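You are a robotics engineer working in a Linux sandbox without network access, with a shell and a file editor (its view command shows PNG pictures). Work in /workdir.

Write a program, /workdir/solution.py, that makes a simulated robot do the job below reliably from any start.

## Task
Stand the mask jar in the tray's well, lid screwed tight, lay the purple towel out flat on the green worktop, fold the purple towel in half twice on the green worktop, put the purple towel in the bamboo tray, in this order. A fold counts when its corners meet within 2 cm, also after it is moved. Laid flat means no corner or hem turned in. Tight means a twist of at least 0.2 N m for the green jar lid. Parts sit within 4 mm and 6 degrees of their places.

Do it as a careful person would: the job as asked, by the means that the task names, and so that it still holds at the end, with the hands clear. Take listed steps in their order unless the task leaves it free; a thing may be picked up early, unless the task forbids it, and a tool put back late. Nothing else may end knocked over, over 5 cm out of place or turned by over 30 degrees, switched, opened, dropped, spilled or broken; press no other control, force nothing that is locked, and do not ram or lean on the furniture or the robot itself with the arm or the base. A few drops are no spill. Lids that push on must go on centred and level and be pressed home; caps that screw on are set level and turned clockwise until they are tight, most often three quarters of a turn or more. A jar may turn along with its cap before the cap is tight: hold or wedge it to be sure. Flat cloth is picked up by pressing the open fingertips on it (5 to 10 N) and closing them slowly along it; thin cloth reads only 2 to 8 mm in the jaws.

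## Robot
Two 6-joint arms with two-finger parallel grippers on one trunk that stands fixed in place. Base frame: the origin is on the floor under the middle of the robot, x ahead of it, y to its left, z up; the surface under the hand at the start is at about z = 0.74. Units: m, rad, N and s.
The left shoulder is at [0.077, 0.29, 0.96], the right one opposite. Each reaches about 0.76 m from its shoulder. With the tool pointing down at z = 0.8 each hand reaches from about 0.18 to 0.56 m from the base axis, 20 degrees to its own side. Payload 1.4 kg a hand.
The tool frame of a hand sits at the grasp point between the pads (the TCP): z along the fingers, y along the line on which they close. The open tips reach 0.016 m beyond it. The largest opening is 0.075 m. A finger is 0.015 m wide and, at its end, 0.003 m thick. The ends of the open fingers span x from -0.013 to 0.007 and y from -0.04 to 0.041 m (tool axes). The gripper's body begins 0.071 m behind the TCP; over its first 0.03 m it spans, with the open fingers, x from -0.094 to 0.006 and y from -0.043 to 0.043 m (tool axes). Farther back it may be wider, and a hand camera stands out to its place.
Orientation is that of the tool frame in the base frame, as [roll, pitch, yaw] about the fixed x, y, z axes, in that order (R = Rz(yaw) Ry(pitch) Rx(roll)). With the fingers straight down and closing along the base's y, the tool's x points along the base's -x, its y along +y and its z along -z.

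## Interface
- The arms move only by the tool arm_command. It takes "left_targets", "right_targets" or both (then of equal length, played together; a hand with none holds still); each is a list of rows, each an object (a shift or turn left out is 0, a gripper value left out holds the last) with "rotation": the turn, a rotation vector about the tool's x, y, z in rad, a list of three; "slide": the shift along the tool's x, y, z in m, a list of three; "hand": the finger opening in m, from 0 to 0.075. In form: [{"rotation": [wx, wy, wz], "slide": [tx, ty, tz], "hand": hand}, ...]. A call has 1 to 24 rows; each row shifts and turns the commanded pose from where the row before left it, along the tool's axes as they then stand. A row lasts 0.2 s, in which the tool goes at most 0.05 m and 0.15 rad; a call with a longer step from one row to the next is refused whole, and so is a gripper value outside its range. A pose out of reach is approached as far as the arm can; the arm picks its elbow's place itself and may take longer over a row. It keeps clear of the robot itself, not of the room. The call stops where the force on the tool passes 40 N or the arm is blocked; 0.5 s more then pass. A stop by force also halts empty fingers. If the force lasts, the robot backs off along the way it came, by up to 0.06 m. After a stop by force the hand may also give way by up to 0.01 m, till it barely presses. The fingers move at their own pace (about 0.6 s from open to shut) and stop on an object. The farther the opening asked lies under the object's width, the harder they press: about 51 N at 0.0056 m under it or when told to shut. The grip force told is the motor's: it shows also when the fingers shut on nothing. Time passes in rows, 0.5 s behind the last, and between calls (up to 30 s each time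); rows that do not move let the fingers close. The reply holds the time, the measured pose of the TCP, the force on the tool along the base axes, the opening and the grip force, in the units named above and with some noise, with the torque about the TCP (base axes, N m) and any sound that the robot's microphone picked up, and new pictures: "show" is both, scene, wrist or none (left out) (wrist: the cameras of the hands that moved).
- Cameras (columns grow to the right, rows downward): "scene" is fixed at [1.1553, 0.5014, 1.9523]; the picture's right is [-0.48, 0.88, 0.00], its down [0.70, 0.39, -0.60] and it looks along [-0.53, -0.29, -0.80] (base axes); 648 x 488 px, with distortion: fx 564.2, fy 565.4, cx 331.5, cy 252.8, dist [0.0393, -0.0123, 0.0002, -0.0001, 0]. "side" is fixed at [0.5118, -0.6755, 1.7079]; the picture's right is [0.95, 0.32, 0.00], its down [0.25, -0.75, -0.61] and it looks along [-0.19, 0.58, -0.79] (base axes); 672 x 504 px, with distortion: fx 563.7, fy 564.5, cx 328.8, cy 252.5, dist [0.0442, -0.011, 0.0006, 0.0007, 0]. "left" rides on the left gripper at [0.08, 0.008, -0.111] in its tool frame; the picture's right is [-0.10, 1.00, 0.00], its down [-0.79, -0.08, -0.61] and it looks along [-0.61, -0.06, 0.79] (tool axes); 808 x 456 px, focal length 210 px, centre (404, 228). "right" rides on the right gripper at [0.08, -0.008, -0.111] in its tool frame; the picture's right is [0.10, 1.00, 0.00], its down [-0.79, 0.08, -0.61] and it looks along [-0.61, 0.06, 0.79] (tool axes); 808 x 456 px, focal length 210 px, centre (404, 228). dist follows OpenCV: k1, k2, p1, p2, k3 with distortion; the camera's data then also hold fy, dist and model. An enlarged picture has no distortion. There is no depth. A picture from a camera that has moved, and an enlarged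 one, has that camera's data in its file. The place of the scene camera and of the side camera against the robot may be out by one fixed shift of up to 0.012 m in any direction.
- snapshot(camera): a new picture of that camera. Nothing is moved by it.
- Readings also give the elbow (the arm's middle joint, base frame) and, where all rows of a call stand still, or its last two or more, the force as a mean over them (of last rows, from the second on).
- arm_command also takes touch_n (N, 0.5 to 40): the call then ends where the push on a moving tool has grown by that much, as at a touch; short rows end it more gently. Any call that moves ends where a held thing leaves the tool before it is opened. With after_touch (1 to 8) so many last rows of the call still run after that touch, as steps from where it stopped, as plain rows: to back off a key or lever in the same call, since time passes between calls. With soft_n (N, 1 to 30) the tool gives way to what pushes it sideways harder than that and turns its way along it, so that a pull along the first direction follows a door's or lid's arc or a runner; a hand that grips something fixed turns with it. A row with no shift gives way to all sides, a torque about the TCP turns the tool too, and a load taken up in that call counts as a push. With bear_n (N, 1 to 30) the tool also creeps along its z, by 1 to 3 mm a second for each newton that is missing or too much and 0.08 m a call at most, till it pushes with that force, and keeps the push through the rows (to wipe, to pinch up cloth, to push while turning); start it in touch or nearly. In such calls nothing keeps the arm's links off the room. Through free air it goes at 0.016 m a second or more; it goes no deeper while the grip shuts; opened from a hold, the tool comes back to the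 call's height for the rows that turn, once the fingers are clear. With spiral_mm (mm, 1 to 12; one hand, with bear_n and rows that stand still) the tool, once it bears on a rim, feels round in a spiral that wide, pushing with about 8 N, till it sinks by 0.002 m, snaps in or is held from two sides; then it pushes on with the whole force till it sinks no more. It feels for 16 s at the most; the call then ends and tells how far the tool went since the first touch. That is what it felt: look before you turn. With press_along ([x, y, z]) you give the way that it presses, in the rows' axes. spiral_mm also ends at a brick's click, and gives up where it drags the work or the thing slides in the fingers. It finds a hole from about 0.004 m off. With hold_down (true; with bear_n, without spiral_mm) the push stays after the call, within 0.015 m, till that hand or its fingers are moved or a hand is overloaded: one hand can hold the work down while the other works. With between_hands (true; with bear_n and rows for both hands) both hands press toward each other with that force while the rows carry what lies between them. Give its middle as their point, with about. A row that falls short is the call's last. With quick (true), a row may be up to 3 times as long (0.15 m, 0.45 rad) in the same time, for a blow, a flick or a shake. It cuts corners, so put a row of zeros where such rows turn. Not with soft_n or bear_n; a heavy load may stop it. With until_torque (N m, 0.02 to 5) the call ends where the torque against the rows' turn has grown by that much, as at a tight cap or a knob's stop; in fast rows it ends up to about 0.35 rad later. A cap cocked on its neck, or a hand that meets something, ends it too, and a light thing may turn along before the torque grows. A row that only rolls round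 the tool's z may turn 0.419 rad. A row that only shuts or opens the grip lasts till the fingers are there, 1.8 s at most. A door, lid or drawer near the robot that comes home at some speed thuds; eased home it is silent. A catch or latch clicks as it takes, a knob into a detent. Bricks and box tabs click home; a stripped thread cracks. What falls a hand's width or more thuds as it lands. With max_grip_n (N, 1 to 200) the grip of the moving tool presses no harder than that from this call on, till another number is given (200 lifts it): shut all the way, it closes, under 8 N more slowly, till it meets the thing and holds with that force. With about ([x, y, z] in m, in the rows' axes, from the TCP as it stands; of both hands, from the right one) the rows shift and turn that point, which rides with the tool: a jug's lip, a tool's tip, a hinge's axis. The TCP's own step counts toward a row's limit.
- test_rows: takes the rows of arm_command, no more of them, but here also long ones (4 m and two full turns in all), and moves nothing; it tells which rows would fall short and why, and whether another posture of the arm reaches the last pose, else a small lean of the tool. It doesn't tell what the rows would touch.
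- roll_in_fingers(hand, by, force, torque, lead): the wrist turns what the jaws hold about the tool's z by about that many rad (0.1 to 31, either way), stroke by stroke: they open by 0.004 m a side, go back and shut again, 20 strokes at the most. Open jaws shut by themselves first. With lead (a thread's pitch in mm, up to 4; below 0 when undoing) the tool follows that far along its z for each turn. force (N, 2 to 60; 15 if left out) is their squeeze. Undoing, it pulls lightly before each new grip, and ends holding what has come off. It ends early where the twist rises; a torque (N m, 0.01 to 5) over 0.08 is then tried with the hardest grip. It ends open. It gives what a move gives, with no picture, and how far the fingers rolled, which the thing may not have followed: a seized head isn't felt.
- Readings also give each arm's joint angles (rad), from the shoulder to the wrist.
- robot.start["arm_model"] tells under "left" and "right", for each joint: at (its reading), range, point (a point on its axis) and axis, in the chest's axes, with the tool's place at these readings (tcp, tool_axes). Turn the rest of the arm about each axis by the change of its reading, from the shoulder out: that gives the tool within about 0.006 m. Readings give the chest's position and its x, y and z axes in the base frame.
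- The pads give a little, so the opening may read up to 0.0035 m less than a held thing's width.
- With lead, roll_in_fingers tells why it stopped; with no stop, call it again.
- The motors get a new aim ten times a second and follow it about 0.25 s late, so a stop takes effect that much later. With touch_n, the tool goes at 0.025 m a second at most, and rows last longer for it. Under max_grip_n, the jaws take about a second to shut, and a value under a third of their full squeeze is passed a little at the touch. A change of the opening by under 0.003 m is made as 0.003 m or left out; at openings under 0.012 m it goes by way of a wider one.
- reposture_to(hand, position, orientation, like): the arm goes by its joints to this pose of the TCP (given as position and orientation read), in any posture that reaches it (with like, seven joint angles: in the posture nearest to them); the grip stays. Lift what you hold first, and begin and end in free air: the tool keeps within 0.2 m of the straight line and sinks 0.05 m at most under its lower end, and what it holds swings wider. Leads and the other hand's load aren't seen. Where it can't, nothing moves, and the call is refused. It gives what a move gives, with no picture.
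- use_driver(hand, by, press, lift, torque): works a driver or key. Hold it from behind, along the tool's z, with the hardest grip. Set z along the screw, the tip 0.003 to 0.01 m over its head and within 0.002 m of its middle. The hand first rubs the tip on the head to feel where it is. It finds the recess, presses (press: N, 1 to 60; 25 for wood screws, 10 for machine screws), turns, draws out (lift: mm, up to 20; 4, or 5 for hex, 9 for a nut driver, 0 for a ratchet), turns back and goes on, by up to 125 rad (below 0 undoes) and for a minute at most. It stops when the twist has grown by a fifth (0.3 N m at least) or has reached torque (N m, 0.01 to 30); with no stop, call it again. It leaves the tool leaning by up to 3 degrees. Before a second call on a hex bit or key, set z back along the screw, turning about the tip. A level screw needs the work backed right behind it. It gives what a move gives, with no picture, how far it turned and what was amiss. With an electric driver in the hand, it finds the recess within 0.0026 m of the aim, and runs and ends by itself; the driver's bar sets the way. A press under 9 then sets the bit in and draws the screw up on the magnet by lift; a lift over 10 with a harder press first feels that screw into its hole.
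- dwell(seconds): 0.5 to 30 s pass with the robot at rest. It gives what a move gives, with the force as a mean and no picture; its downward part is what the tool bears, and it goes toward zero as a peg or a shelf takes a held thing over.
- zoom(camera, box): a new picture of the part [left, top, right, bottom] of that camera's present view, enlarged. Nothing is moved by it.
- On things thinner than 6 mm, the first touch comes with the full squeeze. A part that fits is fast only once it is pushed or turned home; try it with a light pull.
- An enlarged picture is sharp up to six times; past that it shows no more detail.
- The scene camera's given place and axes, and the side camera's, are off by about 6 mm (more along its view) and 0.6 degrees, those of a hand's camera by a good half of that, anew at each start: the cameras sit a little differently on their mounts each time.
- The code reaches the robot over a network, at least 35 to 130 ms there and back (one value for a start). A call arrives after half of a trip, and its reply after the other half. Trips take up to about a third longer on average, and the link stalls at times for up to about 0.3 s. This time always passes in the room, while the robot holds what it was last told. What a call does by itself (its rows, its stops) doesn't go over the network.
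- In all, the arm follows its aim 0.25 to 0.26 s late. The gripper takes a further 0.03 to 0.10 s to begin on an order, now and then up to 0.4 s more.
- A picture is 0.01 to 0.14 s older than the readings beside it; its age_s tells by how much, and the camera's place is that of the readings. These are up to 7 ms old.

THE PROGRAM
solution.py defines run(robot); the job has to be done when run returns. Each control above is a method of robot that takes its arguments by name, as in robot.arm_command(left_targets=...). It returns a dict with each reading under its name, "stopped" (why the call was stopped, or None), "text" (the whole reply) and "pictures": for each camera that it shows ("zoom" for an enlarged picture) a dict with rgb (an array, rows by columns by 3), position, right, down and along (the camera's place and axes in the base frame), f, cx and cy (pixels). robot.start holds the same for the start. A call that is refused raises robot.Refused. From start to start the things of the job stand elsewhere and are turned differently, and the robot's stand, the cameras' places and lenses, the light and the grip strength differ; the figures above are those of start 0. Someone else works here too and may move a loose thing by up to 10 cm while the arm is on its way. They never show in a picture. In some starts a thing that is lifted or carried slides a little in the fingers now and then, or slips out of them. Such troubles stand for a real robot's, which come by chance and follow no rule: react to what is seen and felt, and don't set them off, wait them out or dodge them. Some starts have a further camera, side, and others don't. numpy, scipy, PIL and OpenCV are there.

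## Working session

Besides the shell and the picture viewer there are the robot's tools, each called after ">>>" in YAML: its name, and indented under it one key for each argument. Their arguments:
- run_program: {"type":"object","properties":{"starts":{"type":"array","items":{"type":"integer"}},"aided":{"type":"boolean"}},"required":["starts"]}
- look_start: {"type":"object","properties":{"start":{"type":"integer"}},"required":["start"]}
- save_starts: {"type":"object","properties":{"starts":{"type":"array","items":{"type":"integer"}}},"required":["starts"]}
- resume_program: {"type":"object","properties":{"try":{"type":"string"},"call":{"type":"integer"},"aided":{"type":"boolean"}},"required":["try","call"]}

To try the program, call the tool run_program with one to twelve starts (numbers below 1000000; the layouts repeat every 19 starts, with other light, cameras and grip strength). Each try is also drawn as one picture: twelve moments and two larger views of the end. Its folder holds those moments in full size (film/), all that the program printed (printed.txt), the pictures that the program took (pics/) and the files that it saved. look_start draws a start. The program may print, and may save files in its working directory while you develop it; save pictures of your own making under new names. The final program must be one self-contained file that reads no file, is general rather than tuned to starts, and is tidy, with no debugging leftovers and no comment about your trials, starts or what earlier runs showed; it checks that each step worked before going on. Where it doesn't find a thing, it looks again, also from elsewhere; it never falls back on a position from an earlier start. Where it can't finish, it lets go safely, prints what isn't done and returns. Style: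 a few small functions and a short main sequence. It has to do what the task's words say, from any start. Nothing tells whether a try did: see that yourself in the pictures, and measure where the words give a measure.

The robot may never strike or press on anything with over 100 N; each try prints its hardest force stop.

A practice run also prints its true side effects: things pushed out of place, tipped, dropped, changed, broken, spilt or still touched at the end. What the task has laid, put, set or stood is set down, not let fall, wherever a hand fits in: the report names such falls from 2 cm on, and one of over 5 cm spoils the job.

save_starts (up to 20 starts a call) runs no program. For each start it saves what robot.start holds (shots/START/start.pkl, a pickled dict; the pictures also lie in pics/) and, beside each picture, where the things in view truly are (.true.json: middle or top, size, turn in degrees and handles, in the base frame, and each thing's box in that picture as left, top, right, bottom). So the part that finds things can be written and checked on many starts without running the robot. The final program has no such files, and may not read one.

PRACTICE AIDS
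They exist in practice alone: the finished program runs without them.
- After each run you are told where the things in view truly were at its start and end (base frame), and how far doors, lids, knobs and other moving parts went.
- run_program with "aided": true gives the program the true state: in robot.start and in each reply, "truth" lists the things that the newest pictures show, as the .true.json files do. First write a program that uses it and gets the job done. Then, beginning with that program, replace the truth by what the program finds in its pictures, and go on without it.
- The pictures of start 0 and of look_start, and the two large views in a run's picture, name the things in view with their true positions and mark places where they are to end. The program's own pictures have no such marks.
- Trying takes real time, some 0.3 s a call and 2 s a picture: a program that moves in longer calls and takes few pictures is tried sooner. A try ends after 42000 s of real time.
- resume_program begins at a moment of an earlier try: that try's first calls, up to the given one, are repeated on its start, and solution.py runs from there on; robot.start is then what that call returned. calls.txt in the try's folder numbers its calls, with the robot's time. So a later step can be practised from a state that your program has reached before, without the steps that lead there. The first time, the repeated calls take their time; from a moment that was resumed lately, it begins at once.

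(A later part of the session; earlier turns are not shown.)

```bash
cd /workdir; ls dev dev/parts; wc -l dev/parts/*.py; ls | head -30
```

```text
dev:
ba.py
build.py
cal1.py
cal2.py
cal3.py
col.py
ed.py
exp1.py
exp10.py
exp11.py
exp12.py
exp13.py
exp14.py
exp15.py
exp16.py
exp17.py
exp18.py
exp19.py
exp2.py
exp20.py
exp21.py
exp22.py
exp23.py
exp24.py
exp25.py
exp26.py
exp27.py
exp28.py
exp3.py
exp30.py
exp31.py
exp32.py
exp33.py
exp34.py
exp35.py
exp36.py
exp37.py
exp38.py
exp39.py
exp4.py
exp40.py
exp41.py
exp42.py
exp43.py
exp44.py
exp45.py
exp46.py
exp47.py
exp48.py
exp49.py
exp5.py
exp50.py
exp51.py
exp52.py
exp53.py
exp54.py
exp55.py
exp56.py
exp57.py
exp58.py
exp59.py
exp6.py
exp60.py
exp61.py
exp62.py
exp63.py
exp64.py
exp65.py
exp7.py
exp8.py
exp9.py
fit1.py
fit2.py
fit3.py
free_ba.py
fs.sh
harness.py
js.sh
kin.py
lib.py
mc.py
mm.py
mo.py
mr.py
mv.py
mz.py
ov.py
parts
q.py
r2.py
r3.py
r4.py
reach.py
sd.sh
tcal.py
tik.py
tips.py
ts.sh
util.py
v1.py
v10.py
v11.py
v12.py
v13.py
v14.py
v15.py
v16.py
v17.py
v18.py
v19.py
v2.py
v20.py
v21.py
v22.py
v3.py
v4.py
v5.py
v6.py
v7.py
v8.py
v9.py

dev/parts:
a_motion.py
b_vision.py
c_things.py
d_jar.py
e_towel.py
f_fold.py
z_trace.py
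  294 dev/parts/a_motion.py
  333 dev/parts/b_vision.py
  120 dev/parts/c_things.py
  357 dev/parts/d_jar.py
  267 dev/parts/e_towel.py
  146 dev/parts/f_fold.py
    4 dev/parts/z_trace.py
 1521 total
dev
pics
runs
shots
solution.py
start0
```

```bash
cd /workdir/dev; cat parts/a_motion.py parts/b_vision.py
```

```text
"""Close the mask jar and stand it in the tray's well; spread the towel, fold it twice and lay it in the tray."""
from functools import cached_property

import cv2
import numpy as np
from scipy import ndimage
from scipy.optimize import least_squares
from scipy.spatial.transform import Rotation

TOP = 0.74                      # height of the worktop
BAR = 0.15                      # how far forward the robot's own frame reaches
TIP = 0.016                     # how far the fingertips reach beyond the TCP
OPEN = 0.075
JOINTS = [0, 1, 3, 4, 5, 6]     # the readings that belong to real joints
STRAIGHTEST = 0.55              # the least elbow reading that is used
UP = np.array([0.0, 0.0, 1.0])
CAMERA = np.array([0.08, 0.0, -0.111])      # in the tool's axes, like the corners of the gripper's body and of the camera
HAND = np.array([[x, side * y, z] for x, y, z in ((-0.096, 0.05, -0.07), (-0.096, 0.05, -0.11), (0.1, 0.03, -0.098), (0.1, 0.03, -0.13))
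                 for side in (-1, 1)])


class Failed(Exception):
    """A step could not be done."""


# ---------------------------------------------------------------- geometry

def turn(vector):
    return cv2.Rodrigues(np.asarray(vector, float))[0]


def turn_between(first, second):
    return Rotation.from_matrix(second @ first.T).as_rotvec()


def facing(yaw=0.0, pitch=0.0, roll=0.0):
    """Fingers down, the camera looking toward yaw; pitch swings the fingertips that way."""
    return turn([0, 0, yaw]) @ turn([0, -pitch, 0]) @ turn([roll, 0, 0]) @ np.diag([-1.0, 1.0, -1.0])


def at(point, height):
    """The place that lies by height over the worktop at a point of it."""
    return np.array([point[0], point[1], TOP + height])


def norm(vector):
    return np.linalg.norm(vector, axis=-1)


def unit(vector):
    return vector / np.maximum(norm(vector), 1e-9)[..., None]


def heading(vector):
    return np.arctan2(vector[1], vector[0])


def toward(angle):
    return np.array([np.cos(angle), np.sin(angle)])


def wrap(angle):
    return (angle + np.pi) % (2 * np.pi) - np.pi


def shifted(pose, shift):
    return pose[0] + shift, pose[1]


def backed_off(pose, by):
    return shifted(pose, -by * pose[1][:, 2])


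def raised(pose, height):
    return shifted(pose, max(0, TOP + height - pose[0][2]) * UP)


def in_front(pose):
    """The pose, moved out to where the hand can turn clear of the robot's frame."""
    return shifted(pose, [max(0, BAR + 0.12 - pose[0][0]), 0, 0])


def square_up(matrix):
    u, _, v = np.linalg.svd(matrix)
    return u @ v


# ---------------------------------------------------------------- arms

class Arm:
    """One arm's kinematics, with the errors of its readings: joint zeros, base place and tilt, camera mount."""

    def __init__(self, side, start):
        model = start["arm_model"][side]
        chest = np.array(start["chest position"])
        self.side, self.sign = side, 1 if side == "left" else -1
        self.zero = np.array(model["at"])[JOINTS]
        self.limits = np.array(model["range"])[JOINTS]
        self.points = np.array(model["point"])[JOINTS] + chest
        self.axes = unit(np.array(model["axis"])[JOINTS])
        self.tool = np.array(model["tcp"]) + chest, square_up(np.array(model["tool_axes"]).T)
        self.errors = np.zeros(17)
        self.read(start)
        self.aim, self.lost, self.load = self.measured, False, None

    def read(self, reply):
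        self.reply = reply
        self.joints = np.array(reply[self.side + "_joint angles"])[JOINTS]
        self.measured = (np.array(reply[self.side + "_position"]),
                         Rotation.from_euler("xyz", reply[self.side + "_orientation"]).as_matrix())
        self.gap = reply[self.side + "_finger_gap"]

    def chain(self, joints):
        axes, shift, points, ways = np.eye(3), np.zeros(3), [], []
        for point, axis, angle in zip(self.points, self.axes, joints - self.zero):
            points.append(axes @ point + shift)
            ways.append(axes @ axis)
            step = turn(axis * angle)
            shift, axes = shift + axes @ (point - step @ point), axes @ step
        return axes @ self.tool[0] + shift, axes @ self.tool[1], np.array(points), np.array(ways)

    def corrected(self, joints, place, axes, errors, mount=False):
        """Where a frame that rides on the hand truly is, given where it was read."""
        read, true = self.chain(joints), self.chain(joints + errors[:6])
        place, axes = read[1].T @ (place - read[0]), read[1].T @ axes
        if mount:
            place, axes = place + errors[11:14], turn(errors[14:17]) @ axes
        tilt = turn([*errors[9:11], 0])
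        place = true[0] + true[1] @ place - self.points[0]
        return self.points[0] + errors[6:9] + tilt @ place, tilt @ true[1] @ axes

    @property
    def pose(self):
        return self.corrected(self.joints, *self.measured, self.errors)

    def solve(self, place, axes):
        """The joint readings at which the tool truly has this pose, or None where it is out of reach."""
        tilt = turn([*self.errors[9:11], 0])
        place, axes = self.points[0] + tilt.T @ (place - self.points[0] - self.errors[6:9]), tilt.T @ axes
        wrist = place - 0.044 * axes[:, 0] - 0.186 * axes[:, 2] - self.points[0]
        swing = heading(wrist)
        x, y, z = (turn([0, 0, -swing]) @ axes).T
        joints = np.array([-self.sign * swing, 0.5, 1.5, 1.0 - np.arctan2(z[0], -z[2]),
                           np.pi / 2 - self.sign * np.arcsin(z[1]), self.sign * np.arctan2(-x[1], y[1])])
        for _ in range(30):
            now, now_axes, points, ways = self.chain(joints)
            miss = np.r_[place - now, turn_between(now_axes, axes)]
            if norm(miss) < 1e-5:
                joints = joints - self.errors[:6]
                inside = (joints > self.limits[:, 0] + 0.04) & (joints < self.limits[:, 1] - 0.04)
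                return joints if inside.all() and joints[2] > STRAIGHTEST else None
            slope = np.c_[np.cross(ways, now - points), ways].T
            step = np.linalg.solve(slope.T @ slope + 1e-6 * np.eye(6), slope.T @ miss)
            joints = joints + step * min(1.0, 0.4 / abs(step).max())
        return None

    def reaches(self, *poses):
        return all(self.solve(*pose) is not None for pose in poses)

    def lean(self, place, axes):
        """The axes with the fingertips swung outward no more than it takes to reach the place."""
        across = np.cross(unit((place - self.points[0]) * [1, 1, 0]), UP)
        for angle in np.arange(0, 1.5, 0.04):
            if self.reaches((place, turn(angle * across) @ axes)):
                return turn(angle * across) @ axes
        raise Failed(f"the {self.side} hand can't reach {np.round(place, 2)}")

    def rows_to(self, poses):
        """The rows that lead the commanded pose through these true poses, and the pose at which they leave it."""
        rows, aim = [], self.aim
        for place, axes in poses:
            goal = self.chain(self.solve(place, self.lean(place, axes)))[:2]
            rows.append({"slide": (aim[1].T @ (goal[0] - aim[0])).tolist(),
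                         "rotation": (aim[1].T @ turn_between(aim[1], goal[1])).tolist()})
            aim = goal
        return rows, aim

    @property
    def aimed(self):
        return self.corrected(self.joints, *self.aim, self.errors)

    def give(self, place, force):
        """How far below a surface the soft arm has to be aimed to press on it with this force."""
        return force * norm(np.array(place[:2]) - self.points[1, :2]) ** 2 / 60


def blend(first, second, share):
    return first[0] + share * (second[0] - first[0]), turn(share * turn_between(first[1], second[1])) @ first[1]


def fill_in(paths, step):
    """The arms' paths with poses put between, so that they keep pace and no row is longer than step."""
    poses, last = {arm: [] for arm in paths}, {arm: arm.aimed for arm in paths}
    for goals in zip(*paths.values()):
        goals = dict(zip(paths, goals))
        count = max(max(norm(goal[0] - last[arm][0]), norm(turn_between(last[arm][1], goal[1])) * 0.27) / step
                    for arm, goal in goals.items())
        count = int(np.ceil(count - 0.01))
        for arm, goal in goals.items():
            poses[arm] += [blend(last[arm], goal, (i + 1) / count) for i in range(count)]
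        last = goals
    return poses


class Body:
    """The robot, moved in true poses."""

    def __init__(self, robot):
        self.robot = robot
        self.left, self.right = self.arms = Arm("left", robot.start), Arm("right", robot.start)
        self.reply = robot.start

    def other(self, arm):
        return self.right if arm is self.left else self.left

    def take(self, reply):
        self.reply = reply
        for arm in self.arms:
            arm.read(reply)
        return reply

    def send(self, rows, **options):
        """Plays rows for one or both arms; gives why they were cut short, or None."""
        for first in range(0, max(map(len, rows.values())), 24):
            targets = {arm.side + "_targets": part[first:first + 24] for arm, part in rows.items()}
            reply = self.take(self.robot.arm_command(**targets, **options))
            if reply["stopped"] or "approached as far as" in reply["text"]:
                for arm in rows:
                    arm.aim, arm.lost = arm.measured, True
                return reply["stopped"] or "out of reach"
        return None

    def move(self, paths, step=0.035, hand=None, rest=1, **options):
        """Takes the arms through their poses together. hand: an opening, or those at the start and the end."""
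        longest = 0.148 if options.get("quick") else 0.049
        for _ in range(6):
            plans = {arm: arm.rows_to(poses) for arm, poses in fill_in(paths, step).items()}
            if all(max(norm(row["slide"]), norm(row["rotation"]) / 3) < longest for rows, _ in plans.values() for row in rows):
                break
            step *= 0.8
        else:
            raise Failed("no smooth path was found")
        for arm, (rows, aim) in plans.items():
            arm.aim = aim
            if hand is not None:
                for row, opening in zip(rows, np.linspace(*np.broadcast_to(hand, 2), len(rows) + 1)[1:]):
                    row["hand"] = float(opening)
        return self.send({arm: rows + [{}] * rest for arm, (rows, _) in plans.items()}, **options)

    def go(self, arm, *poses, **options):
        return self.move({arm: poses}, **options)

    def grip(self, arms, opening, force=200):
        return self.send({arm: [{"hand": opening}] for arm in arms}, max_grip_n=force)

    def settle(self, arm, *poses):
        """Goes through the poses, each time making up for how far the soft arm stayed off the one before."""
        for place, axes in poses:
            aimed, now = arm.aimed, arm.pose
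            if self.go(arm, (place + aimed[0] - now[0], aimed[1] @ now[1].T @ axes), step=0.02, rest=2):
                raise Failed(f"the {arm.side} hand met something")

    def travel(self, goals, height=0.14, **options):
        """Takes the hands up to a height, across, and down to their goals."""
        for arm in goals:
            if arm.lost:
                self.go(arm, raised(arm.aimed, height))
                self.renew_aim(arm)
        ways = {arm: [raised(arm.aimed, 0.07), in_front(raised(arm.aimed, height)), in_front(raised(goal, height)),
                      raised(goal, 0.07), goal] for arm, goal in goals.items()}
        if self.move(ways, **options):
            raise Failed("a hand was stopped on its way")

    def renew_aim(self, arm):
        """After a stop the commanded pose isn't known exactly: this sets it anew."""
        angles = Rotation.from_matrix(arm.aim[1]).as_euler("xyz")
        try:
            self.take(self.robot.reposture_to(hand=arm.side, position=arm.aim[0].tolist(), orientation=angles.tolist(),
                                              like=self.reply[arm.side + "_joint angles"]))
            arm.lost = False
        except self.robot.Refused:
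            arm.aim = arm.measured

    def fits(self, arm, *poses):
        """Whether the arm reaches the poses with its hand clear of the furniture and of the robot itself."""
        x, y, height = np.concatenate([place + HAND @ axes.T - TOP * UP for place, axes in poses]).T
        beyond = np.maximum(y - self.worktop.left, self.worktop.right - y)
        if ((x > self.worktop.far - 0.01) | (height < 0.012) | (beyond > 0) & (height < 0.09)
                | (beyond > 0.12) & (height < 0.2)).any() or not arm.reaches(*poses):
            return False
        if x.min() > BAR + 0.03 and min(norm(pose[0] - self.other(arm).pose[0]) for pose in poses) > 0.25:
            return True
        rows = arm.rows_to([in_front(poses[0]), *poses])[0]
        return "short" not in self.robot.test_rows(**{arm.side + "_targets": rows})["text"]


# ---------------------------------------------------------------- pictures

HAND_OUTLINE = np.array([[-0.34, -0.21], [0.36, -0.21], [0.93, 0.36], [0.7, 0.9], [0.5, 1.2], [-0.5, 1.2],
                         [-0.75, 0.8], [-0.96, 0.34]])       # where a hand's camera sees its own gripper
GREY = np.array([-0.21, -0.14])                              # the tint of white, grey and black things


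def chroma(rgb, blur=0.8):
    """Log ratios of green to red and to blue: they hardly change with shade."""
    logs = np.log(cv2.GaussianBlur(rgb.astype(np.float32), (0, 0), blur) + 8)
    return logs[..., 1:2] - logs[..., 0::2]


class View:
    """A picture of a hand's camera, with that camera's true pose."""

    def __init__(self, picture, arm):
        self.rgb, self.arm, self.joints = picture["rgb"], arm, arm.joints
        self.focal, self.centre = picture["f"], np.array([picture["cx"], picture["cy"]]) - 0.5
        self.given = (np.array(picture["position"], float),
                      square_up(np.c_[picture["right"], picture["down"], picture["along"]]))
        self.place, self.axes = self.posed(arm.errors)

    def posed(self, errors):
        return self.arm.corrected(self.joints, *self.given, errors, mount=True)

    @cached_property
    def tint(self):
        """Chroma against the worktop's."""
        return chroma(self.rgb) - self.arm.colour

    def pixels(self, points):
        seen = (np.asarray(points, float) - self.place) @ self.axes
        return self.centre + self.focal * seen[..., :2] / np.maximum(seen[..., 2:], 1e-3)

    def rays(self, pixels):
        flat = (np.asarray(pixels, float) - self.centre) / self.focal
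        return np.concatenate([flat, np.ones_like(flat[..., :1])], -1) @ self.axes.T

    def ground(self, pixels, height=0.0):
        rays = self.rays(pixels)
        return self.place[:2] + rays[..., :2] * (TOP + height - self.place[2]) / rays[..., 2:]

    def beside_hand(self):
        mask = np.ones(self.rgb.shape[:2], np.uint8)
        cv2.fillPoly(mask, [np.round(self.centre + self.focal * HAND_OUTLINE).astype(np.int32)], 0)
        return mask

    def beside_frame(self):
        """Where the robot's own frame doesn't hide the worktop."""
        rays = self.rays(np.moveaxis(np.indices(self.rgb.shape[:2])[::-1], 0, -1))
        drop = max(self.place[2] - TOP - 0.05, 0)
        return (self.place[0] - BAR - 0.005) * -rays[..., 2] + drop * rays[..., 0] > 0

    @cached_property
    def clear(self):
        """Where the picture shows something other than the black parts of the robot."""
        dark = cv2.GaussianBlur(self.rgb, (0, 0), 1).max(2) < 95
        dark &= norm(self.tint - GREY) < 0.25
        dark = cv2.morphologyEx(dark.astype(np.uint8), cv2.MORPH_OPEN, np.ones((3, 3)))
        return cv2.dilate(dark, np.ones((5, 5))) == 0


def sample(image, pixels, outside=0.0):
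    return ndimage.map_coordinates(image.astype(np.float32), [pixels[..., 1], pixels[..., 0]], order=1, cval=outside)


class Grid:
    """A map of the worktop's plane as an array: rows along x, columns along y."""

    def __init__(self, low=(0.05, -0.65), high=(1.0, 0.7), cell=0.002):
        self.low, self.cell = np.array(low), cell
        self.shape = tuple(np.ceil((np.array(high) - low) / cell).astype(int))
        self.points = self.place(np.moveaxis(np.indices(self.shape), 0, -1))

    def place(self, index):
        return self.low + self.cell * np.asarray(index)

    def index(self, place):
        return (np.asarray(place)[..., :2] - self.low) / self.cell

    def read(self, image, places):
        return sample(image, self.index(places)[..., ::-1])

    def warp(self, view, image, height=0.0):
        pixels = view.pixels(np.dstack([self.points, np.full(self.shape, TOP + height)])).astype(np.float32)
        return cv2.remap(image.astype(np.float32), pixels, None, cv2.INTER_LINEAR)

    def share(self, views, test, height=0.0):
        """For each cell, the share of the views that see it in which it passes the test, and their number."""
        passed, seen = np.zeros(self.shape), np.zeros(self.shape)
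        for view in views:
            passed += self.warp(view, test(view) & view.clear, height)
            seen += self.warp(view, view.clear, height)
        return passed / np.maximum(seen, 0.5), seen


def worktop_colour(views):
    """The commonest chroma of what lies in front of the robot."""
    points = Grid((0.3, -0.15), (0.7, 0.38), 0.01).points.reshape(-1, 2)
    colours = []
    for view in views:
        pixels = view.pixels(np.c_[points, np.full(len(points), TOP)])
        pixels = pixels[(sample(view.beside_hand(), pixels) > 0.9) & (sample(view.rgb[..., 1], pixels) > 70)]
        colours.append(chroma(view.rgb)[tuple(pixels.astype(int).T[::-1])])
    colours = np.concatenate(colours)
    return np.median(colours[norm(colours - np.median(colours, axis=0)) < 0.08], axis=0)


def is_worktop(view):
    return norm(view.tint) < 0.09


def largest(mask):
    labels, count = ndimage.label(mask)
    return labels == 1 + np.argmax(np.bincount(labels.ravel())[1:]) if count else mask


def steepest(image, points, normals, reach, width=2.0):
    """Along each normal, where the image rises most: that pixel, the rise, and the values before and after it."""
    steps = np.arange(-reach - width, reach + width + 0.01, 0.5)
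    values = sample(image, points[:, None] + normals[:, None] * steps[:, None], np.nan)
    span = int(4 * width)
    rise = np.nan_to_num(values[:, span:] - values[:, :-span], nan=-1e3)
    best, rows = rise.argmax(1), np.arange(len(points))
    near = np.clip(best[:, None] + np.arange(-4, 5), 0, rise.shape[1] - 1)
    weight = np.maximum(rise[rows[:, None], near] - 0.6 * rise[rows, best, None], 1e-9)
    offset = -reach + 0.5 * (weight * near).sum(1) / weight.sum(1)
    inside = (best > 0) & (best < rise.shape[1] - 1) & (rise.min(1) > -1e3)
    return points + normals * offset[:, None], np.where(inside, rise[rows, best], 0.0)


def pixel_normals(view, points, along, across):
    """The pixels of points on a line, and unit normals to it in the picture on the side of across."""
    pixels = view.pixels(points)
    normals = unit(view.pixels(points + 1e-3 * along) - pixels)[:, ::-1] * [1, -1]
    side = np.sign(((view.pixels(points + 1e-3 * across) - pixels) * normals).sum(1))
    return pixels, normals * side[:, None]


# ---------------------------------------------------------------- calibration

SURVEY = [((0.28, 0.28, 0.98), (0.0, 0.0, 0.0)), ((0.38, 0.15, 0.96), (-0.4, 0.0, 0.0)),
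          ((0.46, 0.24, 0.92), (-0.9, 0.0, 0.0)), ((0.47, 0.32, 0.97), (-0.1, 0.2, 0.0)),
          ((0.38, 0.33, 0.95), (0.7, 0.0, 0.0)), ((0.36, 0.22, 0.93), (0.3, 0.35, 0.2)),
          ((0.30, 0.16, 0.93), (-0.1, 0.0, -0.25)), ((0.36, 0.25, 1.0), (-0.3, 0.0, 0.0))]
REST = (0.28, 0.41, 0.99), (-0.25, 0.0, 0.0)
FINGERTIPS = np.array([[0.0042, -0.0395, 0.016], [0.0045, 0.0391, 0.016]])   # as the camera sees the open fingers' ends
ERROR_SIZES = np.r_[[0.007] * 3, [0.05] * 3, [0.015] * 3, [0.01] * 2, [0.005] * 3, [0.005] * 3]
PLAY = np.r_[[0.0015] * 3, [0.0004] * 3]


class Worktop:
    """The worktop's rectangle: its turn, and how far its near, far, right and left edges lie from the origin."""

    def __init__(self, numbers):
        self.numbers = np.array(numbers, float)
        self.near, self.far, self.right, self.left = numbers[1:]
        self.axes = turn([0, 0, numbers[0]])

    def edge(self, which, shares):
        """Points along one edge, its direction, and the way inward."""
        across, along = (0, 1) if which < 2 else (1, 0)
        low, high = self.numbers[1 + 2 * along:3 + 2 * along]
        points = (self.numbers[1 + which] * self.axes[:, across] + TOP * UP
                  + np.outer(low + shares * (high - low), self.axes[:, along]))
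        return points, self.axes[:, along], self.axes[:, across] * (-1) ** which

    def room(self, places):
        """How far places lie inside the edges."""
        local = np.asarray(places)[..., :2] @ self.axes[:2, :2]
        return np.minimum(local - [self.near, self.right], [self.far, self.left] - local).min(-1)


def rough_worktop(views):
    grid = Grid(cell=0.004)
    green = grid.share(views, is_worktop)[0] > 0.4
    green = largest(ndimage.binary_opening(green, iterations=2))
    if green.sum() * grid.cell ** 2 < 0.2:
        raise Failed("the green worktop was not found")
    places = grid.points[green]
    angle = (np.radians(cv2.minAreaRect(places.astype(np.float32))[2]) + np.pi / 4) % (np.pi / 2) - np.pi / 4
    local = places @ turn([0, 0, angle])[:2, :2]
    return Worktop(np.r_[angle, np.percentile(local, [0.1, 99.9], axis=0).T.ravel()])


def worktop_edges(views, worktop, reach):
    """Rows of view, edge and the ray in the camera's axes, for the points at which the views show an edge."""
    found = []
    for number, view in enumerate(views):
        green = cv2.GaussianBlur(view.rgb.astype(np.float32) @ np.float32([-0.6, 1, -0.4]), (0, 0), 0.7)
        clear, plain = view.beside_hand() & view.beside_frame(), is_worktop(view)
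        for which in range(4):
            points, along, inward = worktop.edge(which, np.linspace(0.03, 0.97, 50))
            pixels, normals = pixel_normals(view, points, along, inward)
            pixels, rise = steepest(green, pixels, normals, reach)
            good = (rise > 8) & (sample(plain, pixels + 6 * normals) > 0.9) & (sample(clear, pixels - 3 * normals) > 0.9)
            rays = view.rays(pixels[good]) @ view.axes
            found.append(np.c_[np.tile([number, which], (len(rays), 1)), rays])
    return np.concatenate(found)


def shared_features(views):
    """Rows of two views and the rays, in their cameras' axes, to a feature that both show."""
    sift, matcher = cv2.SIFT_create(700, contrastThreshold=0.015, enable_precise_upscale=True), cv2.BFMatcher()
    marks, rays, found = [], [], []
    for view in views:
        mask = view.beside_hand() & view.clear
        keys, mark = sift.detectAndCompute(cv2.cvtColor(view.rgb, cv2.COLOR_RGB2GRAY), mask)
        marks.append(mark)
        rays.append(view.rays(np.reshape([key.pt for key in keys], (-1, 2))) @ view.axes)
    for i in range(len(views)):
        for j in range(i):
            if min(len(rays[i]), len(rays[j])) > 10:
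                pairs = sorted((a.distance / (b.distance + 1e-6), a.queryIdx, a.trainIdx)
                               for a, b in matcher.knnMatch(marks[i], marks[j], k=2))
                found += [np.r_[i, j, rays[i][a], rays[j][b]] for ratio, a, b in pairs[:80] if ratio < 0.72]
    return np.array(found)


def seen_fingertips(views):
    """The rays, in the camera's axes, to the ends of the open fingers, which stay put while all else moves."""
    image = np.median([view.rgb[185:245, 320:490].max(2) for view in views], axis=0).astype(np.float32)
    image = cv2.resize(image, None, fx=4, fy=4, interpolation=cv2.INTER_CUBIC)
    dark = image < (np.percentile(image, 3) + np.median(image)) / 2
    tips = []
    for first in (0, 340):
        rows, columns = np.nonzero(largest(dark[:, first:first + 340]))
        end = rows < rows.min() + 8
        tips.append([320 + (first + columns[end].mean() - 1.5) / 4, 185 + (rows.min() - 2) / 4])
    return (np.array(tips) - views[0].centre) / views[0].focal


def calibrate(arms, views):
    """Fits the arms' errors, so that all views agree on their features and on a level, square worktop."""
    pairs = shared_features(views)
    first, second = pairs[:, :2].astype(int).T
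    owner = [arms.index(view.arm) for view in views]
    tips = [seen_fingertips([view for view in views if view.arm is arm]) for arm in arms]
    sizes = np.r_[ERROR_SIZES, ERROR_SIZES, np.ones(5), np.tile(PLAY, len(views))]
    focal, edges = views[0].focal, np.zeros((0, 5))

    def cameras(x):
        poses = [view.posed(x[17 * k:17 * k + 17]) for view, k in zip(views, owner)]
        return np.array([pose[0] for pose in poses]), np.array([pose[1] for pose in poses])

    def tip_misses(x):
        misses = []
        for k, arm in enumerate(arms):
            view, errors = views[owner.index(k)], x[17 * k:17 * k + 17]
            tool, camera = arm.corrected(view.joints, *arm.chain(view.joints)[:2], errors), view.posed(errors)
            seen = (tool[0] + FINGERTIPS @ tool[1].T - camera[0]) @ camera[1]
            misses.append((seen[:, :2] / seen[:, 2:] - tips[k]).ravel() * focal)
        return np.concatenate(misses)

    def misses(x, places, axes):
        play = x[39:].reshape(-1, 6)
        places, axes = places + play[:, 3:], Rotation.from_rotvec(play[:, :3]).as_matrix() @ axes
        a, b = np.einsum("nij,nj->ni", axes[first], pairs[:, 2:5]), np.einsum("nij,nj->ni", axes[second], pairs[:, 5:])
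        base = places[first] - places[second]
        across_a, across_b = np.cross(base, a), np.cross(base, b)
        features = (across_a * b).sum(1) / np.hypot(norm(across_a), norm(across_b) + 1e-9)
        number, which = edges[:, :2].astype(int).T
        lines = [Worktop(x[34:39]).edge(k, np.zeros(1)) for k in range(4)]
        point, along = np.array([line[0][0] for line in lines]), np.array([line[1] for line in lines])
        plane = np.einsum("nji,nj->ni", axes[number], np.cross(point[which] - places[number], along[which]))
        return focal * np.r_[features, (plane * edges[:, 2:]).sum(1) / norm(plane[:, :2])]

    def adjust(x, scales):
        for scale in scales:
            posed, nudges = cameras(x), 1e-6 * np.eye(len(x))
            now, tip = misses(x, *posed), tip_misses(x)
            slope = np.stack([misses(x + d, *(cameras(x + d) if k < 34 else posed)) - now
                              for k, d in enumerate(nudges)], 1) / 1e-6
            tip_slope = np.stack([tip_misses(x + d) - tip if k < 34 else 0 * tip for k, d in enumerate(nudges)], 1) / 1e-6
            weight = 0.5 * scale ** 2 / (scale ** 2 + now ** 2) ** 2
            tip_weight = 4 / (1 + (tip / 10) ** 2)
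            prior = np.where(sizes < 1, sizes ** -2, 0)
            x = x - np.linalg.solve((slope.T * weight) @ slope + (tip_slope.T * tip_weight) @ tip_slope + np.diag(prior + 10),
                                    slope.T @ (weight * now) + tip_slope.T @ (tip_weight * tip) + prior * x)
        for k, arm in enumerate(arms):
            arm.errors = x[17 * k:17 * k + 17]
        for view, play in zip(views, x[39:].reshape(-1, 6)):
            place, axes = view.posed(view.arm.errors)
            view.place, view.axes = place + play[3:], turn(play[:3]) @ axes
        return x, now

    x, _ = adjust(np.zeros(len(sizes)), (25, 15, 8, 4, 2, 1, 1))
    x[34:39] = rough_worktop(views).numbers
    for reach, scales in ((14, (6, 3, 2)), (5, (1.5, 1, 0.7, 0.7))):
        edges = worktop_edges(views, Worktop(x[34:39]), reach)
        x, left = adjust(x, scales)
    if (abs(left[:len(pairs)]) < 1).sum() < 200 or (abs(left[len(pairs):]) < 1).sum() < 150:
        raise Failed("the hands' cameras could not be calibrated")
    return Worktop(x[34:39])


def station(arm, numbers):
    """The pose that is given for the left hand, mirrored for the right one."""
    (x, y, z), (yaw, pitch, roll) = numbers
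    return np.array([x, arm.sign * y, z]), facing(arm.sign * yaw, pitch, arm.sign * roll)


def scan(body, stations=(SURVEY[1], SURVEY[3], REST)):
    """Looks round with both hands, which end at rest; keeps the views."""
    body.views = []
    for one in stations:
        body.travel({arm: station(arm, one) for arm in body.arms}, rest=2, hand=OPEN, show="wrist")
        body.views += [View(body.reply["pictures"][arm.side], arm) for arm in body.arms]
    return body.views


def survey(body):
    """The first look round, by which the hands are calibrated."""
    views = scan(body, SURVEY + [REST])
    for arm in body.arms:
        arm.colour = worktop_colour([view for view in views if view.arm is arm])
    body.worktop = calibrate(body.arms, views)
    return views


def look(body, arm, points=None):
    """A new view of a hand's camera; with points, enlarged to the part that holds them."""
    if points is None:
        return View(body.robot.snapshot(camera=arm.side)["pictures"][arm.side], arm)
    whole = look(body, arm)
    pixels, size = whole.pixels(points), np.array(whole.rgb.shape[1::-1])
    half = np.clip((np.ptp(pixels, axis=0) / size).max(), 1 / 6, 1) * size / 2
    middle = np.clip((pixels.min(0) + pixels.max(0)) / 2, half, size - half)
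    box = [int(round(edge)) for edge in (*(middle - half), *(middle + half))]
    return View(body.robot.zoom(camera=arm.side, box=box)["pictures"]["zoom"], arm)
```

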